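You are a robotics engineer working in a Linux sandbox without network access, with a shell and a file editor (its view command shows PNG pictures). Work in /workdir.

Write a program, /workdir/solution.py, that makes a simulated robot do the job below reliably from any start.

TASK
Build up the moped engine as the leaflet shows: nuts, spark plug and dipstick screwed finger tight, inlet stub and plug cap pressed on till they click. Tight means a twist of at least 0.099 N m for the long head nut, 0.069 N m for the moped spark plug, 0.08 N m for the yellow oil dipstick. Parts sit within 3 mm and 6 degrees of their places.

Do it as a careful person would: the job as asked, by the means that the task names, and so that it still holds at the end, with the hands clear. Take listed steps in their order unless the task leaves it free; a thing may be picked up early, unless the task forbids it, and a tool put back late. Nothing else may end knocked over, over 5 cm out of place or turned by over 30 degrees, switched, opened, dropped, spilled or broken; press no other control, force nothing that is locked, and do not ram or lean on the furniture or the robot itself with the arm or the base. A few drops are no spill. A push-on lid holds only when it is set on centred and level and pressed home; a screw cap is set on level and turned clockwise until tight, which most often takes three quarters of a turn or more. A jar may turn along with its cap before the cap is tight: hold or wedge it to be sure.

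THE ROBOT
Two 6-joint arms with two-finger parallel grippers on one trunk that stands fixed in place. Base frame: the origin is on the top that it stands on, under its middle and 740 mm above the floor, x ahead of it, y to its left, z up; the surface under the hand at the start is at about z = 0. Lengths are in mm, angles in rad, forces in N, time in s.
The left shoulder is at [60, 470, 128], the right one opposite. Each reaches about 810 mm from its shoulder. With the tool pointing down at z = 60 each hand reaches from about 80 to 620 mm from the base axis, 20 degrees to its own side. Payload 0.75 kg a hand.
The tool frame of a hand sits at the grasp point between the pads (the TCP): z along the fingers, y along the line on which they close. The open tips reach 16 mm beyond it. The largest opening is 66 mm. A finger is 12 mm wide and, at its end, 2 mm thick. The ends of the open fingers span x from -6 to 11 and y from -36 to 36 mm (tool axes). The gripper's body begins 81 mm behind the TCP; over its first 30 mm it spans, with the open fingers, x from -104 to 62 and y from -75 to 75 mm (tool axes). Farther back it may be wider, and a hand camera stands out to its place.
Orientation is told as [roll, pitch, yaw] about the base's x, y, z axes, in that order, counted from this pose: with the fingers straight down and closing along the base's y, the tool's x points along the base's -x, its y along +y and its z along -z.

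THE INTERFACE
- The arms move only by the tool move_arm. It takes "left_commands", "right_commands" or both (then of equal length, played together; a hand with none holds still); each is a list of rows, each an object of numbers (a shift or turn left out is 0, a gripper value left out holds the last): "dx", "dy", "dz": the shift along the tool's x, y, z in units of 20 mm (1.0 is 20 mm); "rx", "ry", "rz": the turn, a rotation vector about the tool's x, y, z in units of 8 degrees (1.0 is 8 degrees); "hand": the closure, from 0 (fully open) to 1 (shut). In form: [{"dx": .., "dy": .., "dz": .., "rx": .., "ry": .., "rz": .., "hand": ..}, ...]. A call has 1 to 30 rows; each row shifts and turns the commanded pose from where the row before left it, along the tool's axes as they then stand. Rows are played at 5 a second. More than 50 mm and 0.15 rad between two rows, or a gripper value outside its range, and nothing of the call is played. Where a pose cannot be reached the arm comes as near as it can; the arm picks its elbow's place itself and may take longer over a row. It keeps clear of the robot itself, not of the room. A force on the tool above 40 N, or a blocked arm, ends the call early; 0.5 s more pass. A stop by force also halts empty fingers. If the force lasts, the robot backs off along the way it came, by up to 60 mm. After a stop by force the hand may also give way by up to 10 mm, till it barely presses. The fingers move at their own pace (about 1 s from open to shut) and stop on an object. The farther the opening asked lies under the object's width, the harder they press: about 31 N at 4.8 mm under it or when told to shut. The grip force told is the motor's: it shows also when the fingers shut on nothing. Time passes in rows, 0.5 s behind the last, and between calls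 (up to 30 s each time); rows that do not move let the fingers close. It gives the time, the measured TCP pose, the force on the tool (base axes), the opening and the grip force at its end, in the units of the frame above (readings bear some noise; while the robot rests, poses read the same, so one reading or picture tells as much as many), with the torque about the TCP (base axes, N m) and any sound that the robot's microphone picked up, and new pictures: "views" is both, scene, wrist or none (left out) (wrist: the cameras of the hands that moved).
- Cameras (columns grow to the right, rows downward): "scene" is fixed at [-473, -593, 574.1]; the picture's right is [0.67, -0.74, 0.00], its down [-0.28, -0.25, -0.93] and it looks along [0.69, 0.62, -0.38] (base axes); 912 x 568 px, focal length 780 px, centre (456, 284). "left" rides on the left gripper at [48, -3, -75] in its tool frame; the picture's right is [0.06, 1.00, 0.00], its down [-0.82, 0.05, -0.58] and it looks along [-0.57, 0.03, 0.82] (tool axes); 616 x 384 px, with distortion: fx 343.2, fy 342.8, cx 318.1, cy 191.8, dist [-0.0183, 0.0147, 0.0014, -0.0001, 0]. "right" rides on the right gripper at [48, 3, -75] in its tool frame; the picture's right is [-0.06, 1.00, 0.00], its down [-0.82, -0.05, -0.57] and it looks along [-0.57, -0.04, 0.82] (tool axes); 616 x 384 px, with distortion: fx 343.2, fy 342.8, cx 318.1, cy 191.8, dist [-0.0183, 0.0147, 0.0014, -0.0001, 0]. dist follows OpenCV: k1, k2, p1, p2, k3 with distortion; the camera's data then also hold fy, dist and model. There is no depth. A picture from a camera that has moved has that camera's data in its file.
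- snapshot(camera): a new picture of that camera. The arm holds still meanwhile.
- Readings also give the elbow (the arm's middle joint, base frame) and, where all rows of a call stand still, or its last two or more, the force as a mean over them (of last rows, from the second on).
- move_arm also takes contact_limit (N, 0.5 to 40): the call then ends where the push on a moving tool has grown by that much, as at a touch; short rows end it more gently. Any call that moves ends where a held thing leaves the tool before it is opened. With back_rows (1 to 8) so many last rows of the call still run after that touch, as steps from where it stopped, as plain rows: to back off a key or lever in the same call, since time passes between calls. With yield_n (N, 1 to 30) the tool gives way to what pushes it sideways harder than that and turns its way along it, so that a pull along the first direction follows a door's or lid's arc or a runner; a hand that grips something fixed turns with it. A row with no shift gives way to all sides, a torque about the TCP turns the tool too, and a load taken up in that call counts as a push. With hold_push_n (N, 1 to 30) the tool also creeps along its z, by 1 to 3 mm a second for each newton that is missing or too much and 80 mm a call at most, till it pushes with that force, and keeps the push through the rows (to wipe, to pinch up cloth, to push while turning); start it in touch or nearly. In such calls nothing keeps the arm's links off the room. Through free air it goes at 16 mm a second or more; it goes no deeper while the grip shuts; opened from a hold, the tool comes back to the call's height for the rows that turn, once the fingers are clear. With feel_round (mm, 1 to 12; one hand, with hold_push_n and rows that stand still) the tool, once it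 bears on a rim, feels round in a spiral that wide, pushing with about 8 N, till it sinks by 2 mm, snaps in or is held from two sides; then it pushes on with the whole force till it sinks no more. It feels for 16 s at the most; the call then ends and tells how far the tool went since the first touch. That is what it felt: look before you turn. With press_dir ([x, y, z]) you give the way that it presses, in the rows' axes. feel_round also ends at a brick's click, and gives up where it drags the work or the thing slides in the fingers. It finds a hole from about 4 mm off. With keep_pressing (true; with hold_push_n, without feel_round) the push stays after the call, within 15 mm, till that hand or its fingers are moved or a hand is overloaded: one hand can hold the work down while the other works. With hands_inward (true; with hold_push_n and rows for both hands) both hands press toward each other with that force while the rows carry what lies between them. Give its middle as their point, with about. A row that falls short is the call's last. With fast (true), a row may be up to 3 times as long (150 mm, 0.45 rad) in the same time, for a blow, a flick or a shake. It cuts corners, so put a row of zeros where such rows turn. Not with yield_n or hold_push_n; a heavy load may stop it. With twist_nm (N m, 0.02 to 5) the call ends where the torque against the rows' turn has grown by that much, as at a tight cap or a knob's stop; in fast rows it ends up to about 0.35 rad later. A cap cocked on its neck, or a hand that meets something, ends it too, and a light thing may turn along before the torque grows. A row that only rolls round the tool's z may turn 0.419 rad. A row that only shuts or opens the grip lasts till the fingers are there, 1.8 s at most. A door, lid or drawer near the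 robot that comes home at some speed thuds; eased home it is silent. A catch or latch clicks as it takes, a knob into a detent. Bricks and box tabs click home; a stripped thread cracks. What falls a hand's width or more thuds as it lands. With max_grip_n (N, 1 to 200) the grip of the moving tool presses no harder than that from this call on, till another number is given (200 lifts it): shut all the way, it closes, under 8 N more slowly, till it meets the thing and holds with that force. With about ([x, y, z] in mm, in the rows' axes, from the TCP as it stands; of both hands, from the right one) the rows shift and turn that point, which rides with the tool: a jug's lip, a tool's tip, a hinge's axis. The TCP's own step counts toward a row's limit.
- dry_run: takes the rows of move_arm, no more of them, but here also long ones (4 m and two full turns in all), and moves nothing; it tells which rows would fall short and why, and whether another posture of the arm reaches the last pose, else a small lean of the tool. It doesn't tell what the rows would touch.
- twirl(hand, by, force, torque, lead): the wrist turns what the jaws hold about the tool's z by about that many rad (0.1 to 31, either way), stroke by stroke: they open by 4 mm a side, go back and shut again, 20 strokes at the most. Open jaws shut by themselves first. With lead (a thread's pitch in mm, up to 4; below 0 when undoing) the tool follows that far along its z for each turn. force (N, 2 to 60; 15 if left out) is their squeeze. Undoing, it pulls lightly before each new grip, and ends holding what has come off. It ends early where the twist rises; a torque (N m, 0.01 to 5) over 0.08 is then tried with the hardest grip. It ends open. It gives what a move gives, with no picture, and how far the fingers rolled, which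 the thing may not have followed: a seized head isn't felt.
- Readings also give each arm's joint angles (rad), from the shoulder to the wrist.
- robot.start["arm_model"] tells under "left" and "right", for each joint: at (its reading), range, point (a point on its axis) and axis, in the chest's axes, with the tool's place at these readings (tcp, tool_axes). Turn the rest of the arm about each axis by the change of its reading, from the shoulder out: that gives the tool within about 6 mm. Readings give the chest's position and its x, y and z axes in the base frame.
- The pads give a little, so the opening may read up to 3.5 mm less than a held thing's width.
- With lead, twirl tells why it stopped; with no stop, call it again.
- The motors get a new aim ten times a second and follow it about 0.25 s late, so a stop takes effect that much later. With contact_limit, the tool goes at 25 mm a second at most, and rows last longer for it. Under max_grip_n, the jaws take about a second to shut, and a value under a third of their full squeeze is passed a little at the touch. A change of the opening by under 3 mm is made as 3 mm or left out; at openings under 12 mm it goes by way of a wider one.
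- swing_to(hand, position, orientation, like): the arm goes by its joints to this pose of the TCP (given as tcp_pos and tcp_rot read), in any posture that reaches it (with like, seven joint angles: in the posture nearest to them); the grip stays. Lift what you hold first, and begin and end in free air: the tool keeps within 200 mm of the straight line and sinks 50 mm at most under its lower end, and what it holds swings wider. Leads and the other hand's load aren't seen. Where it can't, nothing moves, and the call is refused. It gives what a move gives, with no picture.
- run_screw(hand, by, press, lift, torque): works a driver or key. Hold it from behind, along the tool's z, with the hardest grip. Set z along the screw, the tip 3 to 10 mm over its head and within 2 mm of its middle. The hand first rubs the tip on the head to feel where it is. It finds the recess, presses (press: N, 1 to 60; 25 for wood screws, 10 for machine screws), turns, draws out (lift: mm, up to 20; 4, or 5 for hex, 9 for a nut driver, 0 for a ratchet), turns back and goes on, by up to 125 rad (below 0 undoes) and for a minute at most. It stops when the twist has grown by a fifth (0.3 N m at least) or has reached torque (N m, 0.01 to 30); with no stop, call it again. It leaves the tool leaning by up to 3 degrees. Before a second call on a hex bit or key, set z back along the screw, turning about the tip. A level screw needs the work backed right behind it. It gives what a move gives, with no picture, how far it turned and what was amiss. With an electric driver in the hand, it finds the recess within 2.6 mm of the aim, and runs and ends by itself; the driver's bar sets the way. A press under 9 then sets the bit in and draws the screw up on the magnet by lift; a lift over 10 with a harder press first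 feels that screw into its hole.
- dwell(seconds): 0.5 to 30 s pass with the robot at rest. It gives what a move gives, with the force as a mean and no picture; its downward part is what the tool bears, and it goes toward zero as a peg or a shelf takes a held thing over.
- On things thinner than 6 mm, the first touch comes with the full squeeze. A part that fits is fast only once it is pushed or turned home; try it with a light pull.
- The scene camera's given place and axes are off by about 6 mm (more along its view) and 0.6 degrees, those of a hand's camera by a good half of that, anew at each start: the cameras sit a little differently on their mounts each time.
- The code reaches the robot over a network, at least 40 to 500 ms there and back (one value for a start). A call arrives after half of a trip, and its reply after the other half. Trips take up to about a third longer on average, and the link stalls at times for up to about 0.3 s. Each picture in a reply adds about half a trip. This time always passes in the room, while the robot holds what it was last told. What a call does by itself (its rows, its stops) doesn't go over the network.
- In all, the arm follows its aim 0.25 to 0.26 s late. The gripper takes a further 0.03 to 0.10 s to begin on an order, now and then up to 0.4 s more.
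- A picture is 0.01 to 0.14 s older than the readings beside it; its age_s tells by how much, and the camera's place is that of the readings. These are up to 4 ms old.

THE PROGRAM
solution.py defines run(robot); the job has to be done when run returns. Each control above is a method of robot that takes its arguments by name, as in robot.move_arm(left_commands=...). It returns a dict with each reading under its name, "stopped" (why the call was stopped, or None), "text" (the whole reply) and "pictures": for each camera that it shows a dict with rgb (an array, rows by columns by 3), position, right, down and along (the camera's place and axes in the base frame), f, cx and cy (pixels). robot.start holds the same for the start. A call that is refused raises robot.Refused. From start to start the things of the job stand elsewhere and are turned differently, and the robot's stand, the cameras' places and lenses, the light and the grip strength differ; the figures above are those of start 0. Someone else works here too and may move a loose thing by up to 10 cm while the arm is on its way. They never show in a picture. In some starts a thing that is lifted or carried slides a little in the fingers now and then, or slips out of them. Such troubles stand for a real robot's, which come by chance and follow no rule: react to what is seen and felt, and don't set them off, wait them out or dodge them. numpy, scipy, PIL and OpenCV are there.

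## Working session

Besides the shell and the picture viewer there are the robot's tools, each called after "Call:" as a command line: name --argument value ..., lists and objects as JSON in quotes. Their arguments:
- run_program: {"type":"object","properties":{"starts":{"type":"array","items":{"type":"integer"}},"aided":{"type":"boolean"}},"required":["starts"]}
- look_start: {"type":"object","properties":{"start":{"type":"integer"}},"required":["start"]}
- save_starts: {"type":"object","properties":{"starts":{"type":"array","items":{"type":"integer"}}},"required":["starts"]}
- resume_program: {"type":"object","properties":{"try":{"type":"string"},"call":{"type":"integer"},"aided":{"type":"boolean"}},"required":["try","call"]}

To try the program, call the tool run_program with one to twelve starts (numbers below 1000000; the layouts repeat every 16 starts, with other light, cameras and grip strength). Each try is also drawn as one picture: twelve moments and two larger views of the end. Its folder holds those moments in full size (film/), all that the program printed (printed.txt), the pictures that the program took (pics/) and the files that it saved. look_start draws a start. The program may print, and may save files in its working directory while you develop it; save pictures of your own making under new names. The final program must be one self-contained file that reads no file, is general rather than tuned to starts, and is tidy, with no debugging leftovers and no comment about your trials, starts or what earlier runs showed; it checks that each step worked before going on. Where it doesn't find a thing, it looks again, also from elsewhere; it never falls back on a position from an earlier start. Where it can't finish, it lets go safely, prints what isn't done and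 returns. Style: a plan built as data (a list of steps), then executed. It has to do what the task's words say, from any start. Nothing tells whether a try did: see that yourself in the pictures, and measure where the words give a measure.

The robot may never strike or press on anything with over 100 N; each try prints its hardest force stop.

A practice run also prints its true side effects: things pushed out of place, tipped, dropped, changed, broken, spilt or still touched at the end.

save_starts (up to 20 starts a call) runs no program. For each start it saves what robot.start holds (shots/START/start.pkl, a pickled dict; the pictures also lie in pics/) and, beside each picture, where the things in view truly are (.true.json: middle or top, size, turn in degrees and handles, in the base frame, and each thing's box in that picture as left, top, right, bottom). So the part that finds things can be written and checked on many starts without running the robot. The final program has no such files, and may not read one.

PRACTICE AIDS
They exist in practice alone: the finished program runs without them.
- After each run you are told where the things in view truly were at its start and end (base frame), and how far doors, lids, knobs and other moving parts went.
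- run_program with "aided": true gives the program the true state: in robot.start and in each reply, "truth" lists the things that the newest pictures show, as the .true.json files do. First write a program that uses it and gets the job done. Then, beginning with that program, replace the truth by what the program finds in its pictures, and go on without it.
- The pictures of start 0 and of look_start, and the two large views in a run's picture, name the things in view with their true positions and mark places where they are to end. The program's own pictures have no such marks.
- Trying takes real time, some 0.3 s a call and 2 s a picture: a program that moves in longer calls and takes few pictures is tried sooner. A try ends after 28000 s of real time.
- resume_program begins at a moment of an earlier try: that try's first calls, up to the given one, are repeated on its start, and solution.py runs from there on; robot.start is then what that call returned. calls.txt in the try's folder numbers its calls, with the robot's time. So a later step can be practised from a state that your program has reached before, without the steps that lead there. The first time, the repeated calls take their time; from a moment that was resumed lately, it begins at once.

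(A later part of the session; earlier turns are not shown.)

```bash
cd /workdir && cat src/75_bench.py src/80_hands.py
```

```text
# --------------------------------------------------------------- the bench

# Where each hand looks from at first: x, y, z, and yaw and pitch in degrees.
SURVEY = {
    "left": [(250, 480, 260, 0, 20), (330, 350, 280, -40, -15), (380, 300, 270, -70, 15), (250, 300, 270, 0, 20),
             (140, 320, 250, -50, 15), (130, 200, 260, 0, 25), (140, 130, 250, -65, 20), (250, 130, 280, 0, 20),
             (350, 150, 275, -35, 8), (250, 100, 290, 20, -20), (300, 200, 280, 50, -5), (350, 250, 275, -80, 0)],
    "right": [(250, -330, 250, 0, 20), (420, -300, 230, 0, 20), (330, -250, 260, 50, -15), (380, -180, 255, 60, 10),
              (350, -140, 260, 25, 10), (250, -120, 270, 0, 20), (140, -130, 250, 65, 20), (130, -170, 260, 0, 25),
              (140, -320, 250, 50, 15), (250, -100, 290, 10, -20), (300, -200, 260, 90, 0), (330, -200, 260, -50, -5)]}
LOOSE = [BARREL, HEAD, BASE_GASKET, HEAD_GASKET, CAP, DIPSTICK, REED, STUB, PLUG, WASHER, NUT]
CREDIBLE = 0.3
LEDGES = (5, 42, 90, 100, 186, 210)


def outlooks(arm, thing, pitches=(-15, 10)):
    """Poses of the tool from which its camera looks at a thing from near by."""
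    sight = unit((-0.3, 0, 1))
    return [tool_at(thing.middle, yaw * DEG, pitch * DEG) @ pose(-arm.mount[:3, 3] - sight * (distance + 0.8 * thing.kind.shape.radius))
            for yaw, pitch, distance in product(range(0, 360, 30), pitches, (140, 200, 280))]


class Bench:
    """The two arms, and what is known of the things before them."""

    def __init__(self, robot):
        self.arms = {}
        for hand in SIDE:
            self.arms[hand] = Arm(robot, hand, self.arms)
        self.things, self.engine = [], None

    def add(self, kind, T):
        self.things.append(Thing(kind, T))
        return self.things[-1]

    def others(self, *without):
        return [thing for thing in self.things if thing not in without and not thing.lost]

    def screens(self, arm, *without):
        """What can hide a thing from the arm's camera."""
        return screens_of(self.others(*without)) + arm_shapes(arm.other)

    def space(self, arm, *without):
        """What the arm has to keep clear of."""
        return Space(self.screens(arm, arm.load, *without))

    def travel(self, arm, goal, look=False):
        arm.go(*route(arm, goal, self.space(arm), carried(arm)), look=look)

    def retire(self, arm):
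        if norm(gap(arm.tool, arm.home)[:3]) > 30:
            self.travel(arm, arm.home)

    def survey(self, rise=0.0):
        """Looks over the whole bench, calibrates the arms by that, and finds the things."""
        views, self.things = [], [Thing(STAND, np.eye(4))]
        for arm in self.arms.values():
            arm.anchor(arm.home)
        for hand, arm in self.arms.items():
            for x, y, z, yaw, pitch in SURVEY[hand]:
                arm.go(tool_at((x, y, z + rise), yaw * DEG, pitch * DEG), look=True)
                views.append(arm.view)
            arm.go(arm.home)
        calibrate(self.arms, views)
        for arm in self.arms.values():
            balance_colours(arm, views)
        engines = [sighting.T for sighting in find(ENGINE, views, self.things) if sighting.merit > 0.6 * CREDIBLE]
        if not engines:
            raise Trouble("the engine is not to be found")
        self.engine = self.add(ENGINE, engines[0])
        self.engine.mounted = True
        self.add(NEXT_JOB, self.engine.T)
        self.add(LEAFLET, find_leaflet(self.engine, views))
        for kind in [BOARD, RACK] + LOOSE:
            count = max(1, sum(step.kind is kind for step in PLAN))
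            found = [s.T for s in find(kind, views, self.others(), places=2 * count + 3) if s.merit > 0.8 * CREDIBLE]
            for k in range(count):
                self.add(kind, found[k] if k < len(found) else self.engine.T).lost = k >= len(found)
        level = levelling([thing for thing in self.others() if thing.kind in (ENGINE, BOARD, RACK, BARREL, HEAD)])
        for arm in self.arms.values():
            arm.base = level @ arm.base
        for thing in self.things[1:]:
            thing.T = level @ thing.T

    def look_from(self, arm, poses, shape, T, without, count=2, probes=None):
        """Takes pictures of a shape at T from those of the tool's poses that show it best and from different sides."""
        probes = apply(T, shape.points[::len(shape.points) // 40 + 1] if probes is None else probes)
        target, screens, space = probes.mean(0), self.screens(arm, arm.load, without), self.space(arm)
        options, views = [], []
        for tool in poses:
            ease = comfort(arm, tool)
            if ease > -2:
                view = arm.preview(tool)
                shown = view.shows(probes, screens).mean()
                if shown > 0.15 and space.leeway(arm, tool, carried(arm)) > 8:
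                    options.append((np.log(shown ** 1.5 / norm(view.eye - target)) + ease / 4, view.eye - target, tool))
        while options and len(views) < count:
            def worth(option):
                apart = min([angle_between(option[1], view.eye - target) for view in views] + [0.6])
                return option[0] + np.log(apart + 0.05) - arm.length(arm.tool, option[2]) / 2500

            tool = options.pop(np.argmax([worth(option) for option in options]))[2]
            try:
                stops = route(arm, tool, space, carried(arm))
            except Trouble:
                continue
            arm.go(*stops, look=True)
            views.append(arm.view)
        return views

    def inspect(self, arm, thing, count=2):
        """Pictures of a thing from near by."""
        self.retire(arm.other)
        return self.look_from(arm, outlooks(arm, thing), thing.kind.shape, thing.T, thing, count)

    def orient(self, arm, barrel):
        """Looks round the barrel until it is plain on which side its exhaust is."""
        sides, views = [barrel.T @ turn(Z, quarters * np.pi / 2) for quarters in (0, 1, -1, 2)], []
        for side in sides:
            barrel.T = side
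            views += self.look_from(arm, outlooks(arm, barrel, (-35, -20)), EXHAUST, side, None, 1)
            fits = [fit(EXHAUST, T, views, (1, 1, 1, 0.01, 0.01, 0.02), 3.0, self.screens(arm, barrel))[1:] for T in sides]
            (quality, pixels), barrel.T = max(zip(fits, sides), key=lambda option: (option[0][0] - 0.3) * option[0][1])
            if quality > 0.4 and pixels > 150:
                return

    def sight(self, part, views, radius=None, floors=()):
        """Tells whether the views show a loose part within that radius of where it was, and notes where."""
        kind, screens, (x, y, _) = part.kind, screens_of(self.others(part)), part.middle
        if not views:
            return False
        area = WORK_AREA if radius is None else ((x - radius, x + radius), (y - radius, y + radius))
        found = find(kind, views, self.others(part), area, 3 if radius else 6, floors)
        found.append(weightiest(kind, [slide(kind.shape, part.T, views, 4, screens)[1]], views, screens))
        found = [sighting for sighting in found if sighting.merit > CREDIBLE]
        if found:
            T = at_rest(kind, max(found, key=lambda sighting: sighting.weight).T)
            part.T = T @ turn(Z, np.pi / 2 * round(yaw_of(inv(T) @ part.T) * 2 / np.pi) * (kind is BARREL))
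        return bool(found)

    def nearest_arm(self, point):
        return min(self.arms.values(), key=lambda arm: norm(point - SHOULDER[arm.hand]))

    def locate(self, arm, part):
        """Makes sure of where a loose part lies; if it is gone, looks ever farther round."""
        margin = part.kind.shape.radius + 25
        if not part.lost and self.sight(part, self.inspect(arm, part), margin):
            return
        part.lost, last, views = True, part.T, []
        spot = part.middle * (1, 1, 0)
        posts = [(self.arms[hand], tool_at((x, y, z), yaw * DEG, pitch * DEG)) for hand in SURVEY for x, y, z, yaw, pitch in SURVEY[hand]]
        posts.sort(key=lambda post: norm(post[1][:3, 3] * (1, 1, 0) - spot))
        for some, radius in ((posts[:6], margin + 110), (posts[6:14], 300), (posts[14:], None)):
            for arm, tool in sorted(some, key=lambda post: post[0].hand):
                self.retire(arm.other)
                views += self.glance(arm, tool)
            part.T = last
            if self.sight(part, views, radius, LEDGES):
                ledge = [apply(part.T, part.kind.shape.corners)[:, 2].min()]
                if self.sight(part, self.inspect(self.nearest_arm(part.middle), part, count=3), margin, ledge):
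                    part.lost = False
                    return
        part.T = last
        raise Trouble(f"the {part.kind.name} is not to be found")

    def glance(self, arm, tool):
        """A picture from that pose, or from above it, if the hand can get there."""
        for tool in (tool, shift(z=40) @ tool):
            if arm.joints(tool) is not None and self.space(arm).leeway(arm, tool, carried(arm)) > 15:
                self.travel(arm, tool, look=True)
                return [arm.view]
        return []


# --------------------------------------------------- taking and passing parts

def spins(kind):
    """Turns about its axis by which a part may have rolled in the fingers."""
    return [turn(Z, spin * DEG) for spin in ((0, 20, -20) if kind.small and kind.turns else (0,))]


def hold_axes(arm):
    """In the tool's frame: the way across the load, the way that the fingers close, and the load's axis."""
    return frame(Z, Y, arm.grasped[:3, 2])[:3, [1, 2, 0]]


def differs(arm, held, distance, angle):
    """Tells whether the load sits off that pose in the fingers by more than this distance or tilt."""
    return norm(apply(arm.held, arm.grip.at) - apply(held, arm.grip.at)) > distance or \
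        angle_between(arm.held[:3, 2], held[:3, 2]) > angle


def refit_held(arm, slide=0.4):
    """Finds from the arm's last picture how its load sits in the fingers, and tells how well that fits."""
    kind, views, pivot = arm.load.kind, [arm.view.in_hand()], pose(arm.grip.at)

    def refit(starts, *spread):
        spread += (0.2 if kind.small and kind.turns else 0.03,)
        return max((fit(kind.shape, T, views, spread, 5.0, axes=hold_axes(arm), pivot=arm.grip.at)[:2] for T in starts),
                   key=lambda result: result[1])

    T, quality = refit((arm.grasped @ spin for spin in spins(kind)), 1.5, 0.8, slide, 0.008, 0.012)
    if quality < max(0.85 * arm.match, 0.5):
        if kind.small:
            slid, better = refit((shift(x) @ T for x in (0, -2.5, 2.5)), 1.5, 0.8, 1.2, 0.008, 0.03)
        else:
            turns = product(np.radians(range(-12, 13, 6)), np.radians(range(-8, 9, 4)))
            slid, better = refit((nudge(T @ pivot, np.r_[0, 0, 0, 0, angles]) @ inv(pivot) for angles in turns), 2, 0.8, 2, 0.02, 0.06)
        if better > quality + 0.08:
            arm.grasped, T, quality = slid, slid, better
    if kind.turns == 6:
        T = T @ turn(Z, -round(yaw_of(inv(arm.grasped) @ T) * 3 / np.pi) * np.pi / 3)
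    arm.held, arm.load.T, arm.match = T, arm.tool @ T, quality
    return quality


def witness(bench, arm):
    """Has the other hand look at the load from the side, which shows if it has slid or tilted in the fingers."""
    part, helper, pivot, grasped = arm.load, arm.other, pose(arm.grip.at), arm.grasped
    poses = []
    for yaw, pitch, distance in product(np.radians(range(0, 360, 20)), np.radians((-35, -20, 0)), (170, 220, 280, 350)):
        outlook = tool_at(part.middle, yaw, pitch) @ pose(-helper.mount[:3, 3] - unit((-0.8, 0, 1)) * distance)
        side = unit(apply(outlook, helper.mount[:3, 3]) - part.middle)
        if abs(side @ arm.tool[:3, 1]) > 0.45 and side @ unit(SHOULDER[helper.hand] - part.middle) > 0.15:
            poses.append(outlook)
    views = bench.look_from(helper, poses, part.kind.shape, part.T, part)
    tool, spread = arm.tool, (2, 1.2, 2, 0.02, 0.1, 0.2 if part.kind.small and part.kind.turns else 0.02)
    screens = bench.screens(helper, part) + [(finger_shape(round(arm.width)), tool, 1.2)]

    def refit(x=0.0, z=0.0, tilt=0.0):
        start = tool @ nudge(arm.held @ pivot, np.array([x, 0, z, 0, tilt, 0])) @ inv(pivot)
        return fit(part.kind.shape, start, views, spread, 4.0, screens, tool[:3, :3] @ hold_axes(arm), arm.grip.at)

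    if views:
        stayed = best_fit(part.kind, [refit()], views, screens)
        starts = product((-4, 0, 4), (-4, 0, 4), (-0.5, -0.25, 0, 0.25, 0.5))
        slid = best_fit(part.kind, [refit(*start) for start in starts], views, screens)
        T, merit = slid if slid[1] > stayed[1] + 0.05 else stayed
        if merit > 0.8 * CREDIBLE and differs(arm, inv(tool) @ T, 3.2, 3.5 * DEG):
            before, arm.grasped = arm.match, inv(tool) @ T
            if refit_held(arm, slide=1.2) > before - 0.04:
                arm.grasped = arm.held
            else:
                arm.grasped = grasped
                refit_held(arm)
    bench.retire(helper)


def check_hold(bench, arm, closely=False):
    """Finds how the load sits in the fingers; the other hand helps where the arm's own picture leaves doubt."""
    before, grasped = arm.match, arm.grasped
    if refit_held(arm) < max(0.8 * before, 0.4) or closely or arm.load.kind.small and arm.grasped is not grasped:
        witness(bench, arm)


def askew(arm, distance, angle):
    return differs(arm, inv(arm.grip.T), distance, angle)


def close_on(arm, part, T, grip):
    """Goes in to a part at pose T, shuts the fingers on it, and gives its pose in the hand."""
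    goal = T @ grip.T
    arm.go(goal @ shift(z=-grip.depth - 10))
    arm.settle(goal @ shift(z=-grip.depth - 10), 1.2)
    arm.go(goal, free=False)
    opening, on_table = arm.opening, apply(goal, Z * TIP)[2] < -1
    if apply(inv(goal), arm.tool[:3, 3])[2] > -4 - 3 * (grip.waist.z < 0):
        arm.set_fingers(0, HOLDS[part.kind].squeeze)
        if grip.width - 7 < arm.width < grip.width + 2.5:
            pivot, planned = pose(grip.at), inv(grip.T)
            off = gap(planned @ pivot, inv(arm.tool) @ T @ pivot) * (1, 0, 1, 0, 1, 0)
            if on_table and grip.waist.z < 0:
                off[2] = -grip.waist.z
            return nudge(planned @ pivot, off) @ inv(pivot)
        arm.set_fingers(opening)
    arm.go(goal @ shift(z=-STANDOFF), free=False)
    raise Trouble(f"the fingers missed the {part.kind.name}")


def let_go(arm, back=STANDOFF, margin=5):
    """Opens the fingers a little and draws them off the load."""
    tool = arm.tool
    arm.release()
    arm.set_fingers(max(arm.width, arm.grip.width) + 2 * margin)
    arm.go(tool @ shift(z=-back), free=False)


def last_look(bench, arm, part, T, grip, spread):
    """Goes to where the hand sets in for a grip on a part at T, and gives the part's pose as seen from there."""
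    bench.travel(arm, T @ grip.T @ shift(z=-STANDOFF), look=True)
    screens, held = bench.screens(arm, part), arm.other.load is part
    seen, quality, _ = max((fit(part.kind.shape, T @ spin, [arm.view], spread, 5.0, screens, T[:3, :3] if held else np.eye(3))
                            for spin in spins(part.kind)[:3 if held else 1]), key=lambda result: result[1])
    if quality < CREDIBLE:
        raise Trouble(f"the {part.kind.name} is not where it was")
    return spun_like(part.kind, seen, T)


def take(bench, arm, part, grip, opening):
    """Picks up a loose part."""
    bench.retire(arm.other)
    arm.set_fingers(opening)
    part.misses.append((arm, part.T @ grip.T))
    part.T = at_rest(part.kind, last_look(bench, arm, part, part.T, grip, (1.5, 1.5, 0.5, 0.02, 0.02, 0.04)))
    on_engine = part.middle[2] > 90
    if part.kind.small or not on_engine:
        part.picked = part.T
    arm.hold(part, grip, close_on(arm, part, part.T, grip))
    part.misses = []
    arm.go(shift(z=STANDOFF) @ arm.tool if on_engine else arm.tool @ shift(z=-STANDOFF), look=True, free=False)
    refit_held(arm)


def hand_over(bench, giver, T, end, grip):
    """Passes the giver's load, held up at pose T, to the other hand."""
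    taker, part = giver.other, giver.load
    bench.travel(giver, T @ inv(giver.held), look=True)
    check_hold(bench, giver, closely=True)
    taker.set_fingers(grip.width + 12)
    seen = last_look(bench, taker, part, part.T @ end, grip, (1, 1, 1, 0.03, 0.03, 0.2))
    held = close_on(taker, part, seen, grip)
    let_go(giver, back=50)
    taker.hold(part, grip, held)
    bench.retire(giver)
    taker.look()
    refit_held(taker)


def come_down(bench, arm, goal):
    """Takes the load to a pose close over something, from above, and has a picture taken there."""
    above = [T for T in (shift(z=z) @ goal for z in (16, 8)) if comfort(arm, T) > -2][:1]
    arm.go(*route(arm, (above or [goal])[0], bench.space(arm), carried(arm)), *[goal] * len(above), look=True)


def park(bench, arm):
    """Leaves a small load on the table where both arms can get at it, and a large one where it was taken."""
    part, spot = arm.load, arm.load.picked
    if part.kind.small:
        upright = arm.grip.waist is HOLDS[part.kind].top and HOLDS[part.kind].stands
        spot = parking(arm, np.eye(4) if upright else part.picked, bench.space(arm))
    come_down(bench, arm, shift(z=12) @ spot @ inv(arm.held))
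    check_hold(bench, arm)
    arm.go(shift(z=-0.5) @ spot @ inv(arm.held), pace=0.6, free=False)
    let_go(arm)
    part.T = at_rest(part.kind, part.T)


def bare_space(bench):
    return Space(screens_of(thing for thing in bench.things if thing.mounted or thing.kind in (LEAFLET, STAND)))


def final_grips(bench, step):
    return {arm: mounting_grips(arm, step, bench.engine, bare_space(bench)) for arm in bench.arms.values()}


def pick_for(bench, part, final, shapes=()):
    """The best pick for a part among the other things and these further shapes, or None."""
    return None if part.lost else best_pick(part, final, Space([*screens_of(bench.others(part)), *shapes]), bare_space(bench))


def choose_part(bench, step):
    """The loose part of the step's kind that is best to get at."""
    parts, final = [thing for thing in bench.things if thing.kind is step.kind and not thing.mounted], final_grips(bench, step)
    return parts[0] if len(parts) == 1 else max(parts, key=lambda part: (pick_for(bench, part, final) or [-np.inf])[0])


def fetch(bench, part, final):
    """Finds a loose part and picks it up; gives the arm that has it."""
    pick = pick_for(bench, part, final)
    arm = pick[1] if pick else bench.nearest_arm(part.middle)
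    bench.locate(arm, part)
    if part.kind is BARREL:
        bench.orient(arm, part)
    pick = pick_for(bench, part, final)
    if pick is None:
        raise Trouble(f"no hand can get at the {part.kind.name}")
    _, arm, grip, opening, part.T = pick
    take(bench, arm, part, grip, opening)
    return arm


def bring(bench, step, part):
    """Gets the part into a hand that can mount it, and gives that arm."""
    final = final_grips(bench, step)
    for _ in range(5):
        arm = next((arm for arm in bench.arms.values() if arm.load), None) or fetch(bench, part, final)
        if arm.load is part and arm.grip in final[arm]:
            return arm
        place = arm.load is part and arm.grip.waist in HOLDS[step.kind].low and \
            meeting(arm, arm.other, step.kind, arm.held, arm.grip.width, final[arm.other], Space(screens_of(bench.others(part))))
        if place:
            hand_over(bench, arm, *place)
        else:
            park(bench, arm)
    raise Trouble(f"the {step.kind.name} does not get into the right hand")
```

```bash
cd /workdir && cat src/50_parts.py src/55_find.py src/60_room.py
```

```text
# -------------------------------------------------- the engine and its parts
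# A part's frame has its origin at the middle of its underside and z up, as the part is mounted.
# The engine's frame lies on the table under the cylinder; its y points away from the gearbox.

STUDS = [(28.0, -28.0), (-28.0, 28.0), (-28.0, -28.0), (28.0, 28.0)]
STUD_TOP, POCKET, FILLER = 210.0, -83.0, -144.0


def sideways(points, axis, at):
    """Points of an upright solid, laid along axis x (0) or y (1) and moved to at."""
    return points[:, [[2, 0, 1], [1, 2, 0]][axis]] + at


def stud_holes(r, z):
    return [circle(r, z, x, y, 16) for x, y in STUDS]


class Kind:
    """A kind of thing.

    turns tells in how many turns about its z it looks the same (0: in any), and nearly in how many it almost
    does. rests are the ways that it may lie, as degrees of tilt and of spin, floors the heights that it may lie
    at, and swing how far it may be turned. patch picks the solids that have its colour.
    """

    def __init__(self, name, colour, shape, turns=1, nearly=1, rests=((0, 0),), floors=(0, 12), swing=180, patch=slice(None)):
        self.name, self.colour, self.shape, self.turns, self.nearly = name, colour, shape, turns, nearly
        self.rests, self.floors, self.swing, self.patches = rests, floors, swing * DEG, shape.solids[patch]
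        self.height = shape.corners[:, 2].max()
        self.small = bool(shape.radius < 40)


def leaflet(x, left, right, depth):
    return np.array([(x + back, y, z) for back, z in ((0, 0), (0, 3), (151, 265), (154, 265), (depth, 0)) for y in (left, right)])


ENGINE = Kind("engine", "red", Shape(
    [block(75, 122.5, 0, 5, y=-51), *(rod(3.2, 100, STUD_TOP, x, y, 16) for x, y in STUDS), rod(23.5, 100, 143.6),
     block(47, 47, 64, 100, corner=12), block(40, 62.3, 62, 90, y=-105.6, corner=12), rod(13.7, 90, 101, y=FILLER)],
    [oblong(15.2, 10.4, 90, y=POCKET), circle(8.5, 101, y=FILLER)],
    [block(44, 108, 5, 62, y=-61), sideways(rod(42, -63, 0), 0, (0, 0, 52)), sideways(rod(29, -53, 0), 0, (0, -112, 42)),
     sideways(rod(7, -69, 0), 0, (0, -112, 42))], spacing=2), floors=(0,), patch=slice(1), swing=20)
BOARD = Kind("parts board", "wood", Shape(
    [block(105, 109.6, 0, 12), block(23.8, 104.8, 12, 42, x=76), block(3.2, 75, 12, 20, x=-80, y=30)],
    [oblong(14.2, 10.3, 42, x=76, y=75), oblong(8.3, 8.3, 42, x=76, y=-70)], spacing=3), floors=(0,), patch=slice(1), swing=20)
LEAFLET = Kind("leaflet", "grey", Shape([leaflet(0, 210.4, -210.4, 3)], bulk=[leaflet(4, 209, -209, 200)], spacing=4))
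NEXT_JOB = Kind("job next door", "grey", Shape([], bulk=[
    leaflet(135, -660, -1100, 200), block(100, 90, 0, 12, 10, -598), block(92, 74, 12, 60, 6, -598),
    block(15, 15, 60, 74, 80, -536), block(80, 120, 0, 150, 10, -848)]))
RACK = Kind("gasket rack", "wood", Shape(
    [block(100, 44.7, 0, 12), block(95, 3.5, 12, 24, y=13), block(95, 3.5, 12, 24, y=-13)], spacing=3), 2, floors=(0,), patch=slice(1))
STAND = Kind("robot's stand", "grey", Shape([], bulk=[
    rod(53, 0, 62), rod(35, 62, 100), np.r_[circle(31, 100, x=-7), circle(31, 550, x=-157)],
    *(rod(r, low, high, *at[:2], n=16) for at in SHOULDER.values() for r, low, high in ((110, 0, 25), (65, 25, 170)))]))
REED = Kind("reed block", "yellow", Shape(
    [np.r_[oblong(13.5, 2, 0), oblong(13.5, 9.5, 16.5), oblong(13.5, 9.5, 28)], block(20.4, 17.5, 28, 30.5), rod(12.9, 30.5, 44.7)],
    [circle(10.3, 44.7)]), 2, 4, rests=[(0, 0), (64, 0), (108, 0), (76, 90), (118, 90), (180, 0)], patch=slice(1, 3))
STUB = Kind("inlet stub", "grey", Shape(
    [rod(17.6, 0, 31.7), rod(18, 3.3, 10), rod(18, 21.7, 28.5)], [circle(13.7, 31.7), circle(13.7, 0)[::-1]]),
    0, rests=[(0, 0), (20, 0), (90, 0)])
DIPSTICK = Kind("dipstick", "yellow", Shape(
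    [rod(2.8, 0.2, 20, n=16), rod(7.1, 20, 28), rod(13.7, 28, 32), block(11.7, 5.7, 32, 47.5, corner=2.5)]),
    2, rests=[(97, 90), (117, 0), (69, 0), (69, 90), (180, 0)])
GASKET = Shape([rod(30.5, 0.3, 2, n=48), *(rod(8.6, 0.3, 2, x, y, 20) for x, y in STUDS)],
               [circle(24, 2, n=48), *stud_holes(4.1, 2)])
BASE_GASKET = Kind("green base gasket", "green", GASKET, 4, floors=(0, 24))
HEAD_GASKET = Kind("copper head gasket", "copper", GASKET, 4, floors=(0, 24))
FINS, PORT = block(46, 46, 0, 70, corner=12), sideways(circle(11, 66), 1, (0, 0, 28))
PIPE = [sideways(piece, 1, (0, 0, 28)) for piece in (rod(13, 46, 60), rod(16, 60, 66))]
EXHAUST = Shape(PIPE, [PORT], [FINS])
BARREL = Kind("barrel", "grey", Shape(
    [FINS, *PIPE], [circle(33.2, 70), circle(23.6, 70), *stud_holes(4.1, 70), PORT], spacing=1.5), 1, 4, floors=(0,))
HEAD = Kind("cylinder head", "grey", Shape(
    [block(46, 46, 0, 11.6, corner=12), *(rod(8.7, 11.6, 22, x, y, 20) for x, y in STUDS), rod(12.4, 11.6, 15),
     *(fin for s in (1, -1) for fin in (block(37.5, 1.1, 11.6, 33, y=44 * s), block(44.5, 1.1, 11.6, 35.5, y=14.3 * s),
                                        block(13.6, 1.1, 11.6, 35.5, x=30.9 * s)))],
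    [circle(7.4, 15), *stud_holes(4.2, 22)], spacing=1.5), 2, 4, floors=(0,))
WASHER = Kind("washer", "yellow", Shape([rod(8.4, 0, 3)], [circle(3.85, 3, n=16)], spacing=0.7), 0, floors=(0, 12, 20))
NUT = Kind("head nut", "grey", Shape(
    [rod(7.5, 0.2, 26.8, n=6)], [circle(3.5, 26.8, n=16), circle(3.5, 0.2, n=16)[::-1]], spacing=0.7),
    6, rests=[(90, 0), (65, 0), (0, 0)])
PLUG = Kind("spark plug", "grey", Shape(
    [rod(7, 0, 10.5), rod(9.5, 10.5, 19), rod(11.9, 19, 26.5, n=6), np.r_[rod(5.75, 26.5, 56.6, n=20), circle(4.6, 57.8, n=20)],
     np.r_[rod(2.9, 57.8, 64.9, n=16), circle(2, 65.8, n=16)]]), 6, rests=[(0, 0), (100, 0)], floors=(0, 12, 31.5))
CAP = Kind("plug cap", "red", Shape([np.r_[rod(9.5, 0, 39), circle(8, 41)], rod(5.8, 41, 51.7)]), 0, rests=[(90, 0), (0, 0)], patch=slice(1))


# ----------------------------------------------------------- finding things

# Colours as the logs of red over green and of blue over green.
TINTS = [("table", -0.15, -0.06), ("grey", 0, 0), ("grey", 0.07, -0.1), ("wood", 0.18, -0.28), ("wood", 0.28, -0.48),
         ("copper", 0.36, -0.37), ("red", 0.6, 0), ("red", 1.1, 0), ("green", -0.22, -0.42), ("yellow", 0.22, -0.75),
         ("yellow", 0.2, -1.3), ("blue", -0.2, 0.25)]
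CELL = 2.0
WORK_AREA = (-20, 580), (-640, 620)


class Thing:
    """A thing at pose T.

    A part has a seat from when an arm, its fitter, lowers it there. It is guided once it has got onto its guide,
    fast once it is pressed home or tight, and mounted once it is also seen to sit on its seat. misses holds the
    arm and the tool's pose of each try to pick it up that failed.
    """

    def __init__(self, kind, T):
        self.kind, self.T, self.picked, self.misses = kind, T, T, []
        self.seat = self.fitter = None
        self.guided = self.fast = self.mounted = self.lost = False

    @property
    def middle(self):
        return apply(self.T, self.kind.shape.middle)


def screens_of(things):
    return [(thing.kind.shape, thing.T) for thing in things]


def balance_colours(arm, views):
    """Finds the gains that free an arm's camera of its colour cast, from the bare table before the robot."""
    table = np.mgrid[40:200:4, -330:330:4, 0:1].reshape(3, -1).T
    colours = np.concatenate([sample(v.rgb, v.project(table[v.shows(table)])).reshape(-1, 3) for v in views if v.arm is arm])
    tints = np.log((colours[:, ::2] + 1.0) / (colours[:, 1:2] + 1.0))
    red, blue = np.exp(np.array([-0.165, -0.065]) - np.median(tints, axis=0))
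    arm.gains = np.float32([red, 1, blue])


@lru_cache(maxsize=48)
def tint_map(view):
    """For each pixel the index of the nearest of TINTS."""
    r, g, b = cv2.split(np.log(cv2.GaussianBlur(view.rgb.astype(np.float32), (0, 0), 0.8) * view.arm.gains + 8))
    return np.argmin([(r - g - u) ** 2 + (b - g - v) ** 2 for _, u, v in TINTS], axis=0).astype(np.uint8)


def colour_mask(view, colour):
    return np.float32([name == colour for name, _, _ in TINTS])[tint_map(view)]


def paint(view, corners, picture, value):
    """Fills the outline of a convex solid, as the view shows it, into the picture."""
    if view.depth(corners).max() > 20:
        outline = cv2.convexHull(view.project(corners).clip(-2e4, 2e4).round().astype(np.int32))
        cv2.fillConvexPoly(picture, outline, float(value))


class Votes:
    """Level maps of the share of the views that see a colour, leaving out what known things hide."""

    def __init__(self, colour, views, things, area):
        self.views, self.pictures, self.maps = views, [], {}
        self.x, self.y = np.meshgrid(*(np.arange(*span, CELL, dtype=np.float32) for span in area))
        solids = [(999 if thing.kind.colour == colour else corners[:, 2].max(), corners)
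                  for thing in things for corners in (apply(thing.T, solid) for solid in thing.kind.shape.solids)]
        solids.sort(key=lambda solid: solid[0])
        for view in views:
            tops = np.full(view.free.shape, -99, np.int16)
            for top, corners in solids:
                paint(view, corners, tops, top)
            tops[view.free == 0] = 999
            self.pictures.append((colour_mask(view, colour).astype(np.uint8), cv2.dilate(tops, np.ones((5, 5)))))

    def at(self, z):
        z = round(z / 4) * 4
        if z not in self.maps:
            total = np.zeros(self.x.shape + (2,), np.float32)
            for view, (coloured, tops) in zip(self.views, self.pictures):
                free = np.uint8(tops < z + 10) * 255
                picture = cv2.merge([coloured * free, free])
                H = view.K @ view.T[:3, :3].T @ np.c_[X * CELL, Y * CELL, (self.x[0, 0], self.y[0, 0], z) - view.eye]
                seen = cv2.warpPerspective(picture, H, self.x.shape[::-1], flags=cv2.WARP_INVERSE_MAP | cv2.INTER_LINEAR)
                dx, dy, dz = self.x - np.float32(view.eye[0]), self.y - np.float32(view.eye[1]), float(z - view.eye[2])
                ahead = dx * float(view.T[0, 2]) + dy * float(view.T[1, 2]) + dz * float(view.T[2, 2]) > 20
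                total += seen * (ahead * (330 ** 2 / (dx * dx + dy * dy + dz * dz + 200 ** 2)) ** 2 / 255)[..., None]
            self.maps[z] = total[..., 0] / (total[..., 1] + 0.1)
        return self.maps[z]


def attitudes(kind):
    """The ways that a kind of thing may lie, each with the middle of its coloured part at the origin."""
    patch = np.concatenate(kind.patches)
    middle = (patch.min(0) + patch.max(0)) / 2
    step = min(20 * DEG, 6 / norm(patch - middle, axis=1).max())
    for tilt, spin in kind.rests:
        period = 2 * np.pi if tilt % 180 else 2 * np.pi / kind.turns if kind.turns else step / 2
        yaws = np.linspace(-period / 2, period / 2, int(period / step) + 1, endpoint=False)
        for yaw in yaws[np.abs(yaws) <= kind.swing]:
            yield turn(Z, yaw) @ turn(X, tilt * DEG) @ turn(Z, spin * DEG) @ pose(-middle)


def stencil(kind, A):
    """A filter that answers to the outline, from above, of a thing in this attitude."""
    outlines = [apply(A, solid)[:, :2] / CELL for solid in kind.patches]
    half = int(np.abs(np.concatenate(outlines)).max()) + 5
    inside = np.zeros((2 * half + 1,) * 2, np.uint8)
    for outline in outlines:
        cv2.fillConvexPoly(inside, cv2.convexHull(((outline + half) * 16).astype(np.int32)), 1, shift=4)
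    disc = cv2.getStructuringElement(cv2.MORPH_ELLIPSE, (9, 9))
    inner, outer = inside - cv2.erode(inside, disc), cv2.dilate(inside, disc) - inside
    return np.float32(inner / inner.sum() - outer / outer.sum())


def best_views(point, views, screens, count=6):
    """The views that show the place best."""
    probes = point + 6 * np.array([X, -X, Y, -Y, Z])
    worth = [view.shows(probes, screens).mean() / norm(view.eye - point) for view in views]
    return [views[i] for i in np.argsort(worth)[::-1][:count] if worth[i] > 1 / 1500]


def slide(shape, T, views, span, screens=()):
    """The level shift of T, by up to span, at which the shape's edges fall on the most contrast."""
    steps = np.linspace(-span, span, 2 * int(span / 1.6) + 1)
    shifts = np.stack(np.meshgrid(steps, steps, 0.0), -1).reshape(-1, 3)
    score, total = np.zeros(len(shifts)), 1.0
    for view in views:
        edges = Edges(shape, T, view, screens)
        some = slice(None, None, len(edges.uv) // 70 + 1)
        contrast = view.contrast(view.project(edges.points[some] + shifts[:, None]), edges.across[some])
        score += contrast / (contrast + 2.5) @ edges.pixels[some] * some.step
        total += edges.pixels.sum()
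    return score.max() / total, pose(shifts[score.argmax()]) @ T


def colour_share(kind, T, views, screens):
    """How much more of the kind's colour the views show on the thing than round about it."""
    sums = np.zeros((2, 2))
    for view in views:
        edges = Edges(kind.shape, T, view, screens)
        own, mask = np.zeros(view.free.shape, np.float32), colour_mask(view, kind.colour)
        for solid in kind.patches:
            paint(view, apply(T, solid), own, 1)
        for side in (2.5, -2.5):
            uv = edges.uv + side * edges.across
            inside, coloured = sample(own, uv), sample(mask, uv)
            sums += [[inside @ coloured, inside.sum()], [(1 - inside) @ coloured, (1 - inside).sum()]]
    return np.dot((1, -0.5), sums[:, 0] / (sums[:, 1] + 1))


def best_fit(kind, fits, views, screens):
    """The pose and the merit of the best of these fits; a coloured thing has to show its colour."""
    def rated(T, quality, pixels):
        merit = quality * (1 if kind.colour == "grey" else 0.25 + 0.75 * colour_share(kind, T, views, screens))
        return (merit - 0.15) * np.sqrt(pixels), T, merit

    return max((rated(*result) for result in fits), key=lambda rating: rating[0])[1:]


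class Sighting:
    """A thing fitted to views from T on. merit tells how well it fits, and weight how much it explains."""

    def __init__(self, kind, T, views, screens, reach=3.0):
        lean = 0.25 if kind.small else 0.02
        spread = (5, 5, 20 * lean + 1, lean, lean, 0.2)
        self.T, quality, pixels = fit(kind.shape, T, views, spread, reach, screens)
        self.merit = quality * (0.25 + 0.75 * colour_share(kind, self.T, views, screens))
        self.weight = (self.merit - 0.2) * pixels
        self.middle = apply(self.T, kind.shape.middle)


def weightiest(kind, poses, views, screens, reach=3.0):
    """The best of the fits that start from these poses, and from the turns that look nearly like it."""
    best = max((Sighting(kind, T, views, screens, reach) for T in poses), key=lambda s: s.weight)
    turned = [best.T @ turn(Z, 2 * np.pi * k / kind.nearly) for k in range(1, kind.nearly // max(kind.turns, 1))]
    return max([best] + [Sighting(kind, T, views, screens, reach) for T in turned], key=lambda s: s.weight)


def find(kind, views, things, area=WORK_AREA, places=5, floors=()):
    """Sightings of a kind of thing besides the known things, the best first."""
    votes, screens, guesses, found = Votes(kind.colour, views, things, area), screens_of(things), [], []
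    for A in attitudes(kind):
        lowest, kernel = apply(A, kind.shape.corners)[:, 2].min(), stencil(kind, A)
        for floor in {*kind.floors, *floors}:
            answer = cv2.filter2D(votes.at(floor - lowest), -1, kernel)
            peaks = np.flatnonzero((answer == cv2.dilate(answer, np.ones((9, 9)))) & (answer > 0.12))
            guesses += [(answer.flat[i], shift(votes.x.flat[i], votes.y.flat[i], floor - lowest), A)
                        for i in peaks[np.argsort(-answer.flat[peaks])[:2 * places]]]
    guesses.sort(key=lambda guess: -guess[0])
    guesses = [guess for guess in guesses if guess[0] > 0.4 * guesses[0][0]]
    size = kind.shape.radius
    while guesses and len(found) < places:
        best, place = guesses[0][0], guesses[0][1][:3, 3]
        here = [norm(P[:2, 3] - place[:2]) < min(size, 30) for _, P, _ in guesses]
        poses = [P @ A for (answer, P, A), near in zip(guesses, here) if near and answer > 0.65 * best][:80]
        guesses = [guess for guess, near in zip(guesses, here) if not near]
        seen_by = best_views(place + Z * (0 if kind.small else kind.height / 2), views, screens)
        unlike = []
        for _, T in sorted((slide(kind.shape, T, seen_by[:3], min(4 + size / 8, 13), screens) for T in poses), key=lambda s: -s[0]):
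            if all(norm(gap(T, U) / np.repeat((7, 0.5), 3)) > 1 for U in unlike):
                unlike.append(T)
        found.append(weightiest(kind, unlike[:5], seen_by, screens))
    found.sort(key=lambda s: -s.merit)
    return [s for i, s in enumerate(found) if all(norm(s.middle - other.middle) > 0.8 * size for other in found[:i])]


def find_leaflet(engine, views):
    screens, T = screens_of([engine]), engine.T @ shift(141, -51)
    views = [view for view in views if view.shows(apply(T, LEAFLET.shape.points), screens).mean() > 0.15]
    return fit(LEAFLET.shape, slide(LEAFLET.shape, T, views, 36, screens)[1], views, (5, 5, 2, 0.01, 0.01, 0.03), 4, screens)[0]


def levelling(things):
    """The change of frame that puts these things, which stand on the table, at z = 0."""
    feet = np.array([thing.T[:3, 3] for thing in things])
    terms = np.r_[np.c_[np.ones(len(feet)), feet[:, :2]], [[0, 200, 0], [0, 0, 50]]]
    height, along_x, along_y = np.linalg.lstsq(terms, np.r_[feet[:, 2], 0, 0], rcond=None)[0]
    return inv(pose(Z * height, exp((along_y, -along_x, 0))))


# ---------------------------------------------------------- room to move in

# The fingers' rail with its housing, the camera, a bracket across from it, and the wrist.
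HAND_SHAPE = [np.r_[block(17, 75, -101, -75), block(34, 32, -135, -92, x=-4)], block(20, 12, -95, -73, x=41.5),
              np.r_[oblong(9, 23, -92, x=-93), oblong(36, 23, -104, x=-68), oblong(26, 23, -141, x=-58)], block(32, 32, -200, -135)]
AMPLE = 25.0


@lru_cache(maxsize=48)
def hand_clouds(opening):
    """Points all over the pieces of the hand, blades first, and the extra room that each piece is given."""
    solids = fingers(opening)
    return [(skin(solid, 2.5), 0) for solid in solids[::2]] + [(skin(solid, 5), 1.5) for solid in solids[1::2] + HAND_SHAPE]


@lru_cache(maxsize=48)
def hand_shape(opening):
    return Shape([], bulk=fingers(opening) + HAND_SHAPE)


LINK = Shape([], bulk=[rod(40, -30, 330, n=8)])


def arm_shapes(arm):
    """The arm's links and hand as they stand, each with its pose."""
    _, _, (_, shoulder, elbow, _, wrist, _) = chain(arm.hand, arm.q)
    links = [(LINK, frame(a, b - a, np.cross(Z, wrist - shoulder))) for a, b in ((shoulder, elbow), (elbow, wrist))]
    return links + [(hand_shape(round(arm.width)), arm.tool)]


class Space:
    """The table, and shapes (each with its pose) that a hand has to keep clear of."""

    def __init__(self, shapes, table=True):
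        solids = [apply(T, solid) for shape, T in shapes for solid in shape.solids]
        self.faces = [faces @ inv(T) for shape, T in shapes for faces in shape.faces]
        self.low, self.high = np.array([s.min(0) for s in solids]), np.array([s.max(0) for s in solids])
        self.floor = 0 if table else -np.inf

    def clearance(self, T, clouds):
        """How near the clouds come to anything with the tool at T; below zero they cut into it."""
        room = AMPLE
        for cloud, extra in clouds:
            points = T[:3, :3] @ cloud.T + T[:3, 3:]
            low, high = points.min(1), points.max(1)
            room = min(room, low[2] - self.floor - extra)
            apart = np.maximum(self.low - high, low - self.high).max(1)
            for k in np.flatnonzero(apart < max(room + extra, 0)):
                outside = (self.faces[k][:, :3] @ points + self.faces[k][:, 3:]).max(0)
                room = min(room, max(outside.min(), apart[k]) - extra)
        return room

    def leeway(self, arm, T, clouds):
        """The clearance of the clouds and of the arm's forearm."""
        q = inverse(arm.hand, inv(arm.base) @ T)
        if q is None:
            return -np.inf
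        _, _, elbow, _, wrist, _ = apply(inv(T) @ arm.base, chain(arm.hand, q)[2])
        return self.clearance(T, clouds + [(np.linspace(elbow, wrist, 31), 26)])

    def free_round(self, x, y):
        """How far the table is free round this spot."""
        apart = np.maximum(np.maximum(self.low[:, :2] - (x, y), (x, y) - self.high[:, :2]), 0)
        return norm(apart[self.low[:, 2] < 100], axis=1).min()


def carried(arm, opening=None):
    """The clouds of the arm's hand and of what it holds."""
    if arm.load:
        return hand_clouds(round(arm.width)) + [(apply(arm.held, arm.load.kind.shape.cloud), 0)]
    return hand_clouds(round(arm.opening if opening is None else opening))


def route(arm, goal, space, clouds):
    """Stops that take the tool to the goal, clear of everything."""
    start = arm.tool
    ends = [(T, space.leeway(arm, T, clouds)) for T in (start, goal)]
    slack = 0.05 + np.maximum(np.maximum(JOINT_LOW - arm.q, arm.q - JOINT_HIGH).max(), 0)

    def clear(A, B, margin):
        if arm.length(A, B) == np.inf:
            return False
        count = int(arm.length(A, B) / 12) + 2
        for T in arm.between(A, B, np.arange(1, count + 1) / count):
            needed = min(margin, *(room - 1.5 + 0.12 * norm(T[:3, 3] - end[:3, 3]) for end, room in ends))
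            if arm.joints(T, slack) is None or space.leeway(arm, T, clouds) < needed:
                return False
        return True

    def raised(T, z):
        """T lifted toward that height, and drawn in and leant outward where the arm needs it."""
        outward = unit((T[:3, 3] - SHOULDER[arm.hand]) * (1, 1, 0))
        for give in (0, 0.1, 0.2, 0.35, 0.5):
            U = nudge(T, np.r_[Z * max(z - T[2, 3], 0) - outward * give * 60, np.cross(outward, Z) * give])
            if arm.joints(U) is not None:
                return U
        return T

    def ways():
        backed = [[T @ shift(z=-50)] if arm.joints(T @ shift(z=-50)) is not None else [] for T in (start, goal)]
        plain = [[], backed[0], backed[1], backed[0] + backed[1]]
        for z in (max(start[2, 3], goal[2, 3]), 130, 200, 270, 330):
            up, down = raised(start, z), raised(goal, z)
            plain += [[up], [down], [up, down], backed[0] + [down], [up] + backed[1], [up, arm.home, down]]
        yield from sorted(plain, key=lambda way: sum(arm.length(A, B) + 50 for A, B in zip([start] + way, way + [goal])))
        random = np.random.default_rng(0)
        for _ in range(100):
            out, via, into = (nudge(T, random.normal((0, 0, size, 0, 0, 0), (size,) * 3 + (size / 320,) * 3))
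                              for T, size in ((start, 45), (arm.between(start, goal, [random.random()])[0], 85), (goal, 45)))
            up, down = raised(start, via[2, 3]), raised(goal, via[2, 3])
            for way in ([via], [out], [into], [up, via], [out, into], [up, via, down], [out, arm.home, into]):
                if all(arm.joints(T) is not None for T in way):
                    yield way

    for margin in (14, 8):
        options = ([T for before, T in zip([start] + way, way) if min(norm(gap(before, T)), norm(gap(T, goal))) > 1e-6] + [goal]
                   for way in ways())
        for stops in islice((stops for stops in options if all(clear(A, B, margin) for A, B in zip([start] + stops, stops))), 5):
            if arm.can_pass(stops):
                return stops
    raise Trouble(f"the {arm.hand} hand finds no clear way")
```

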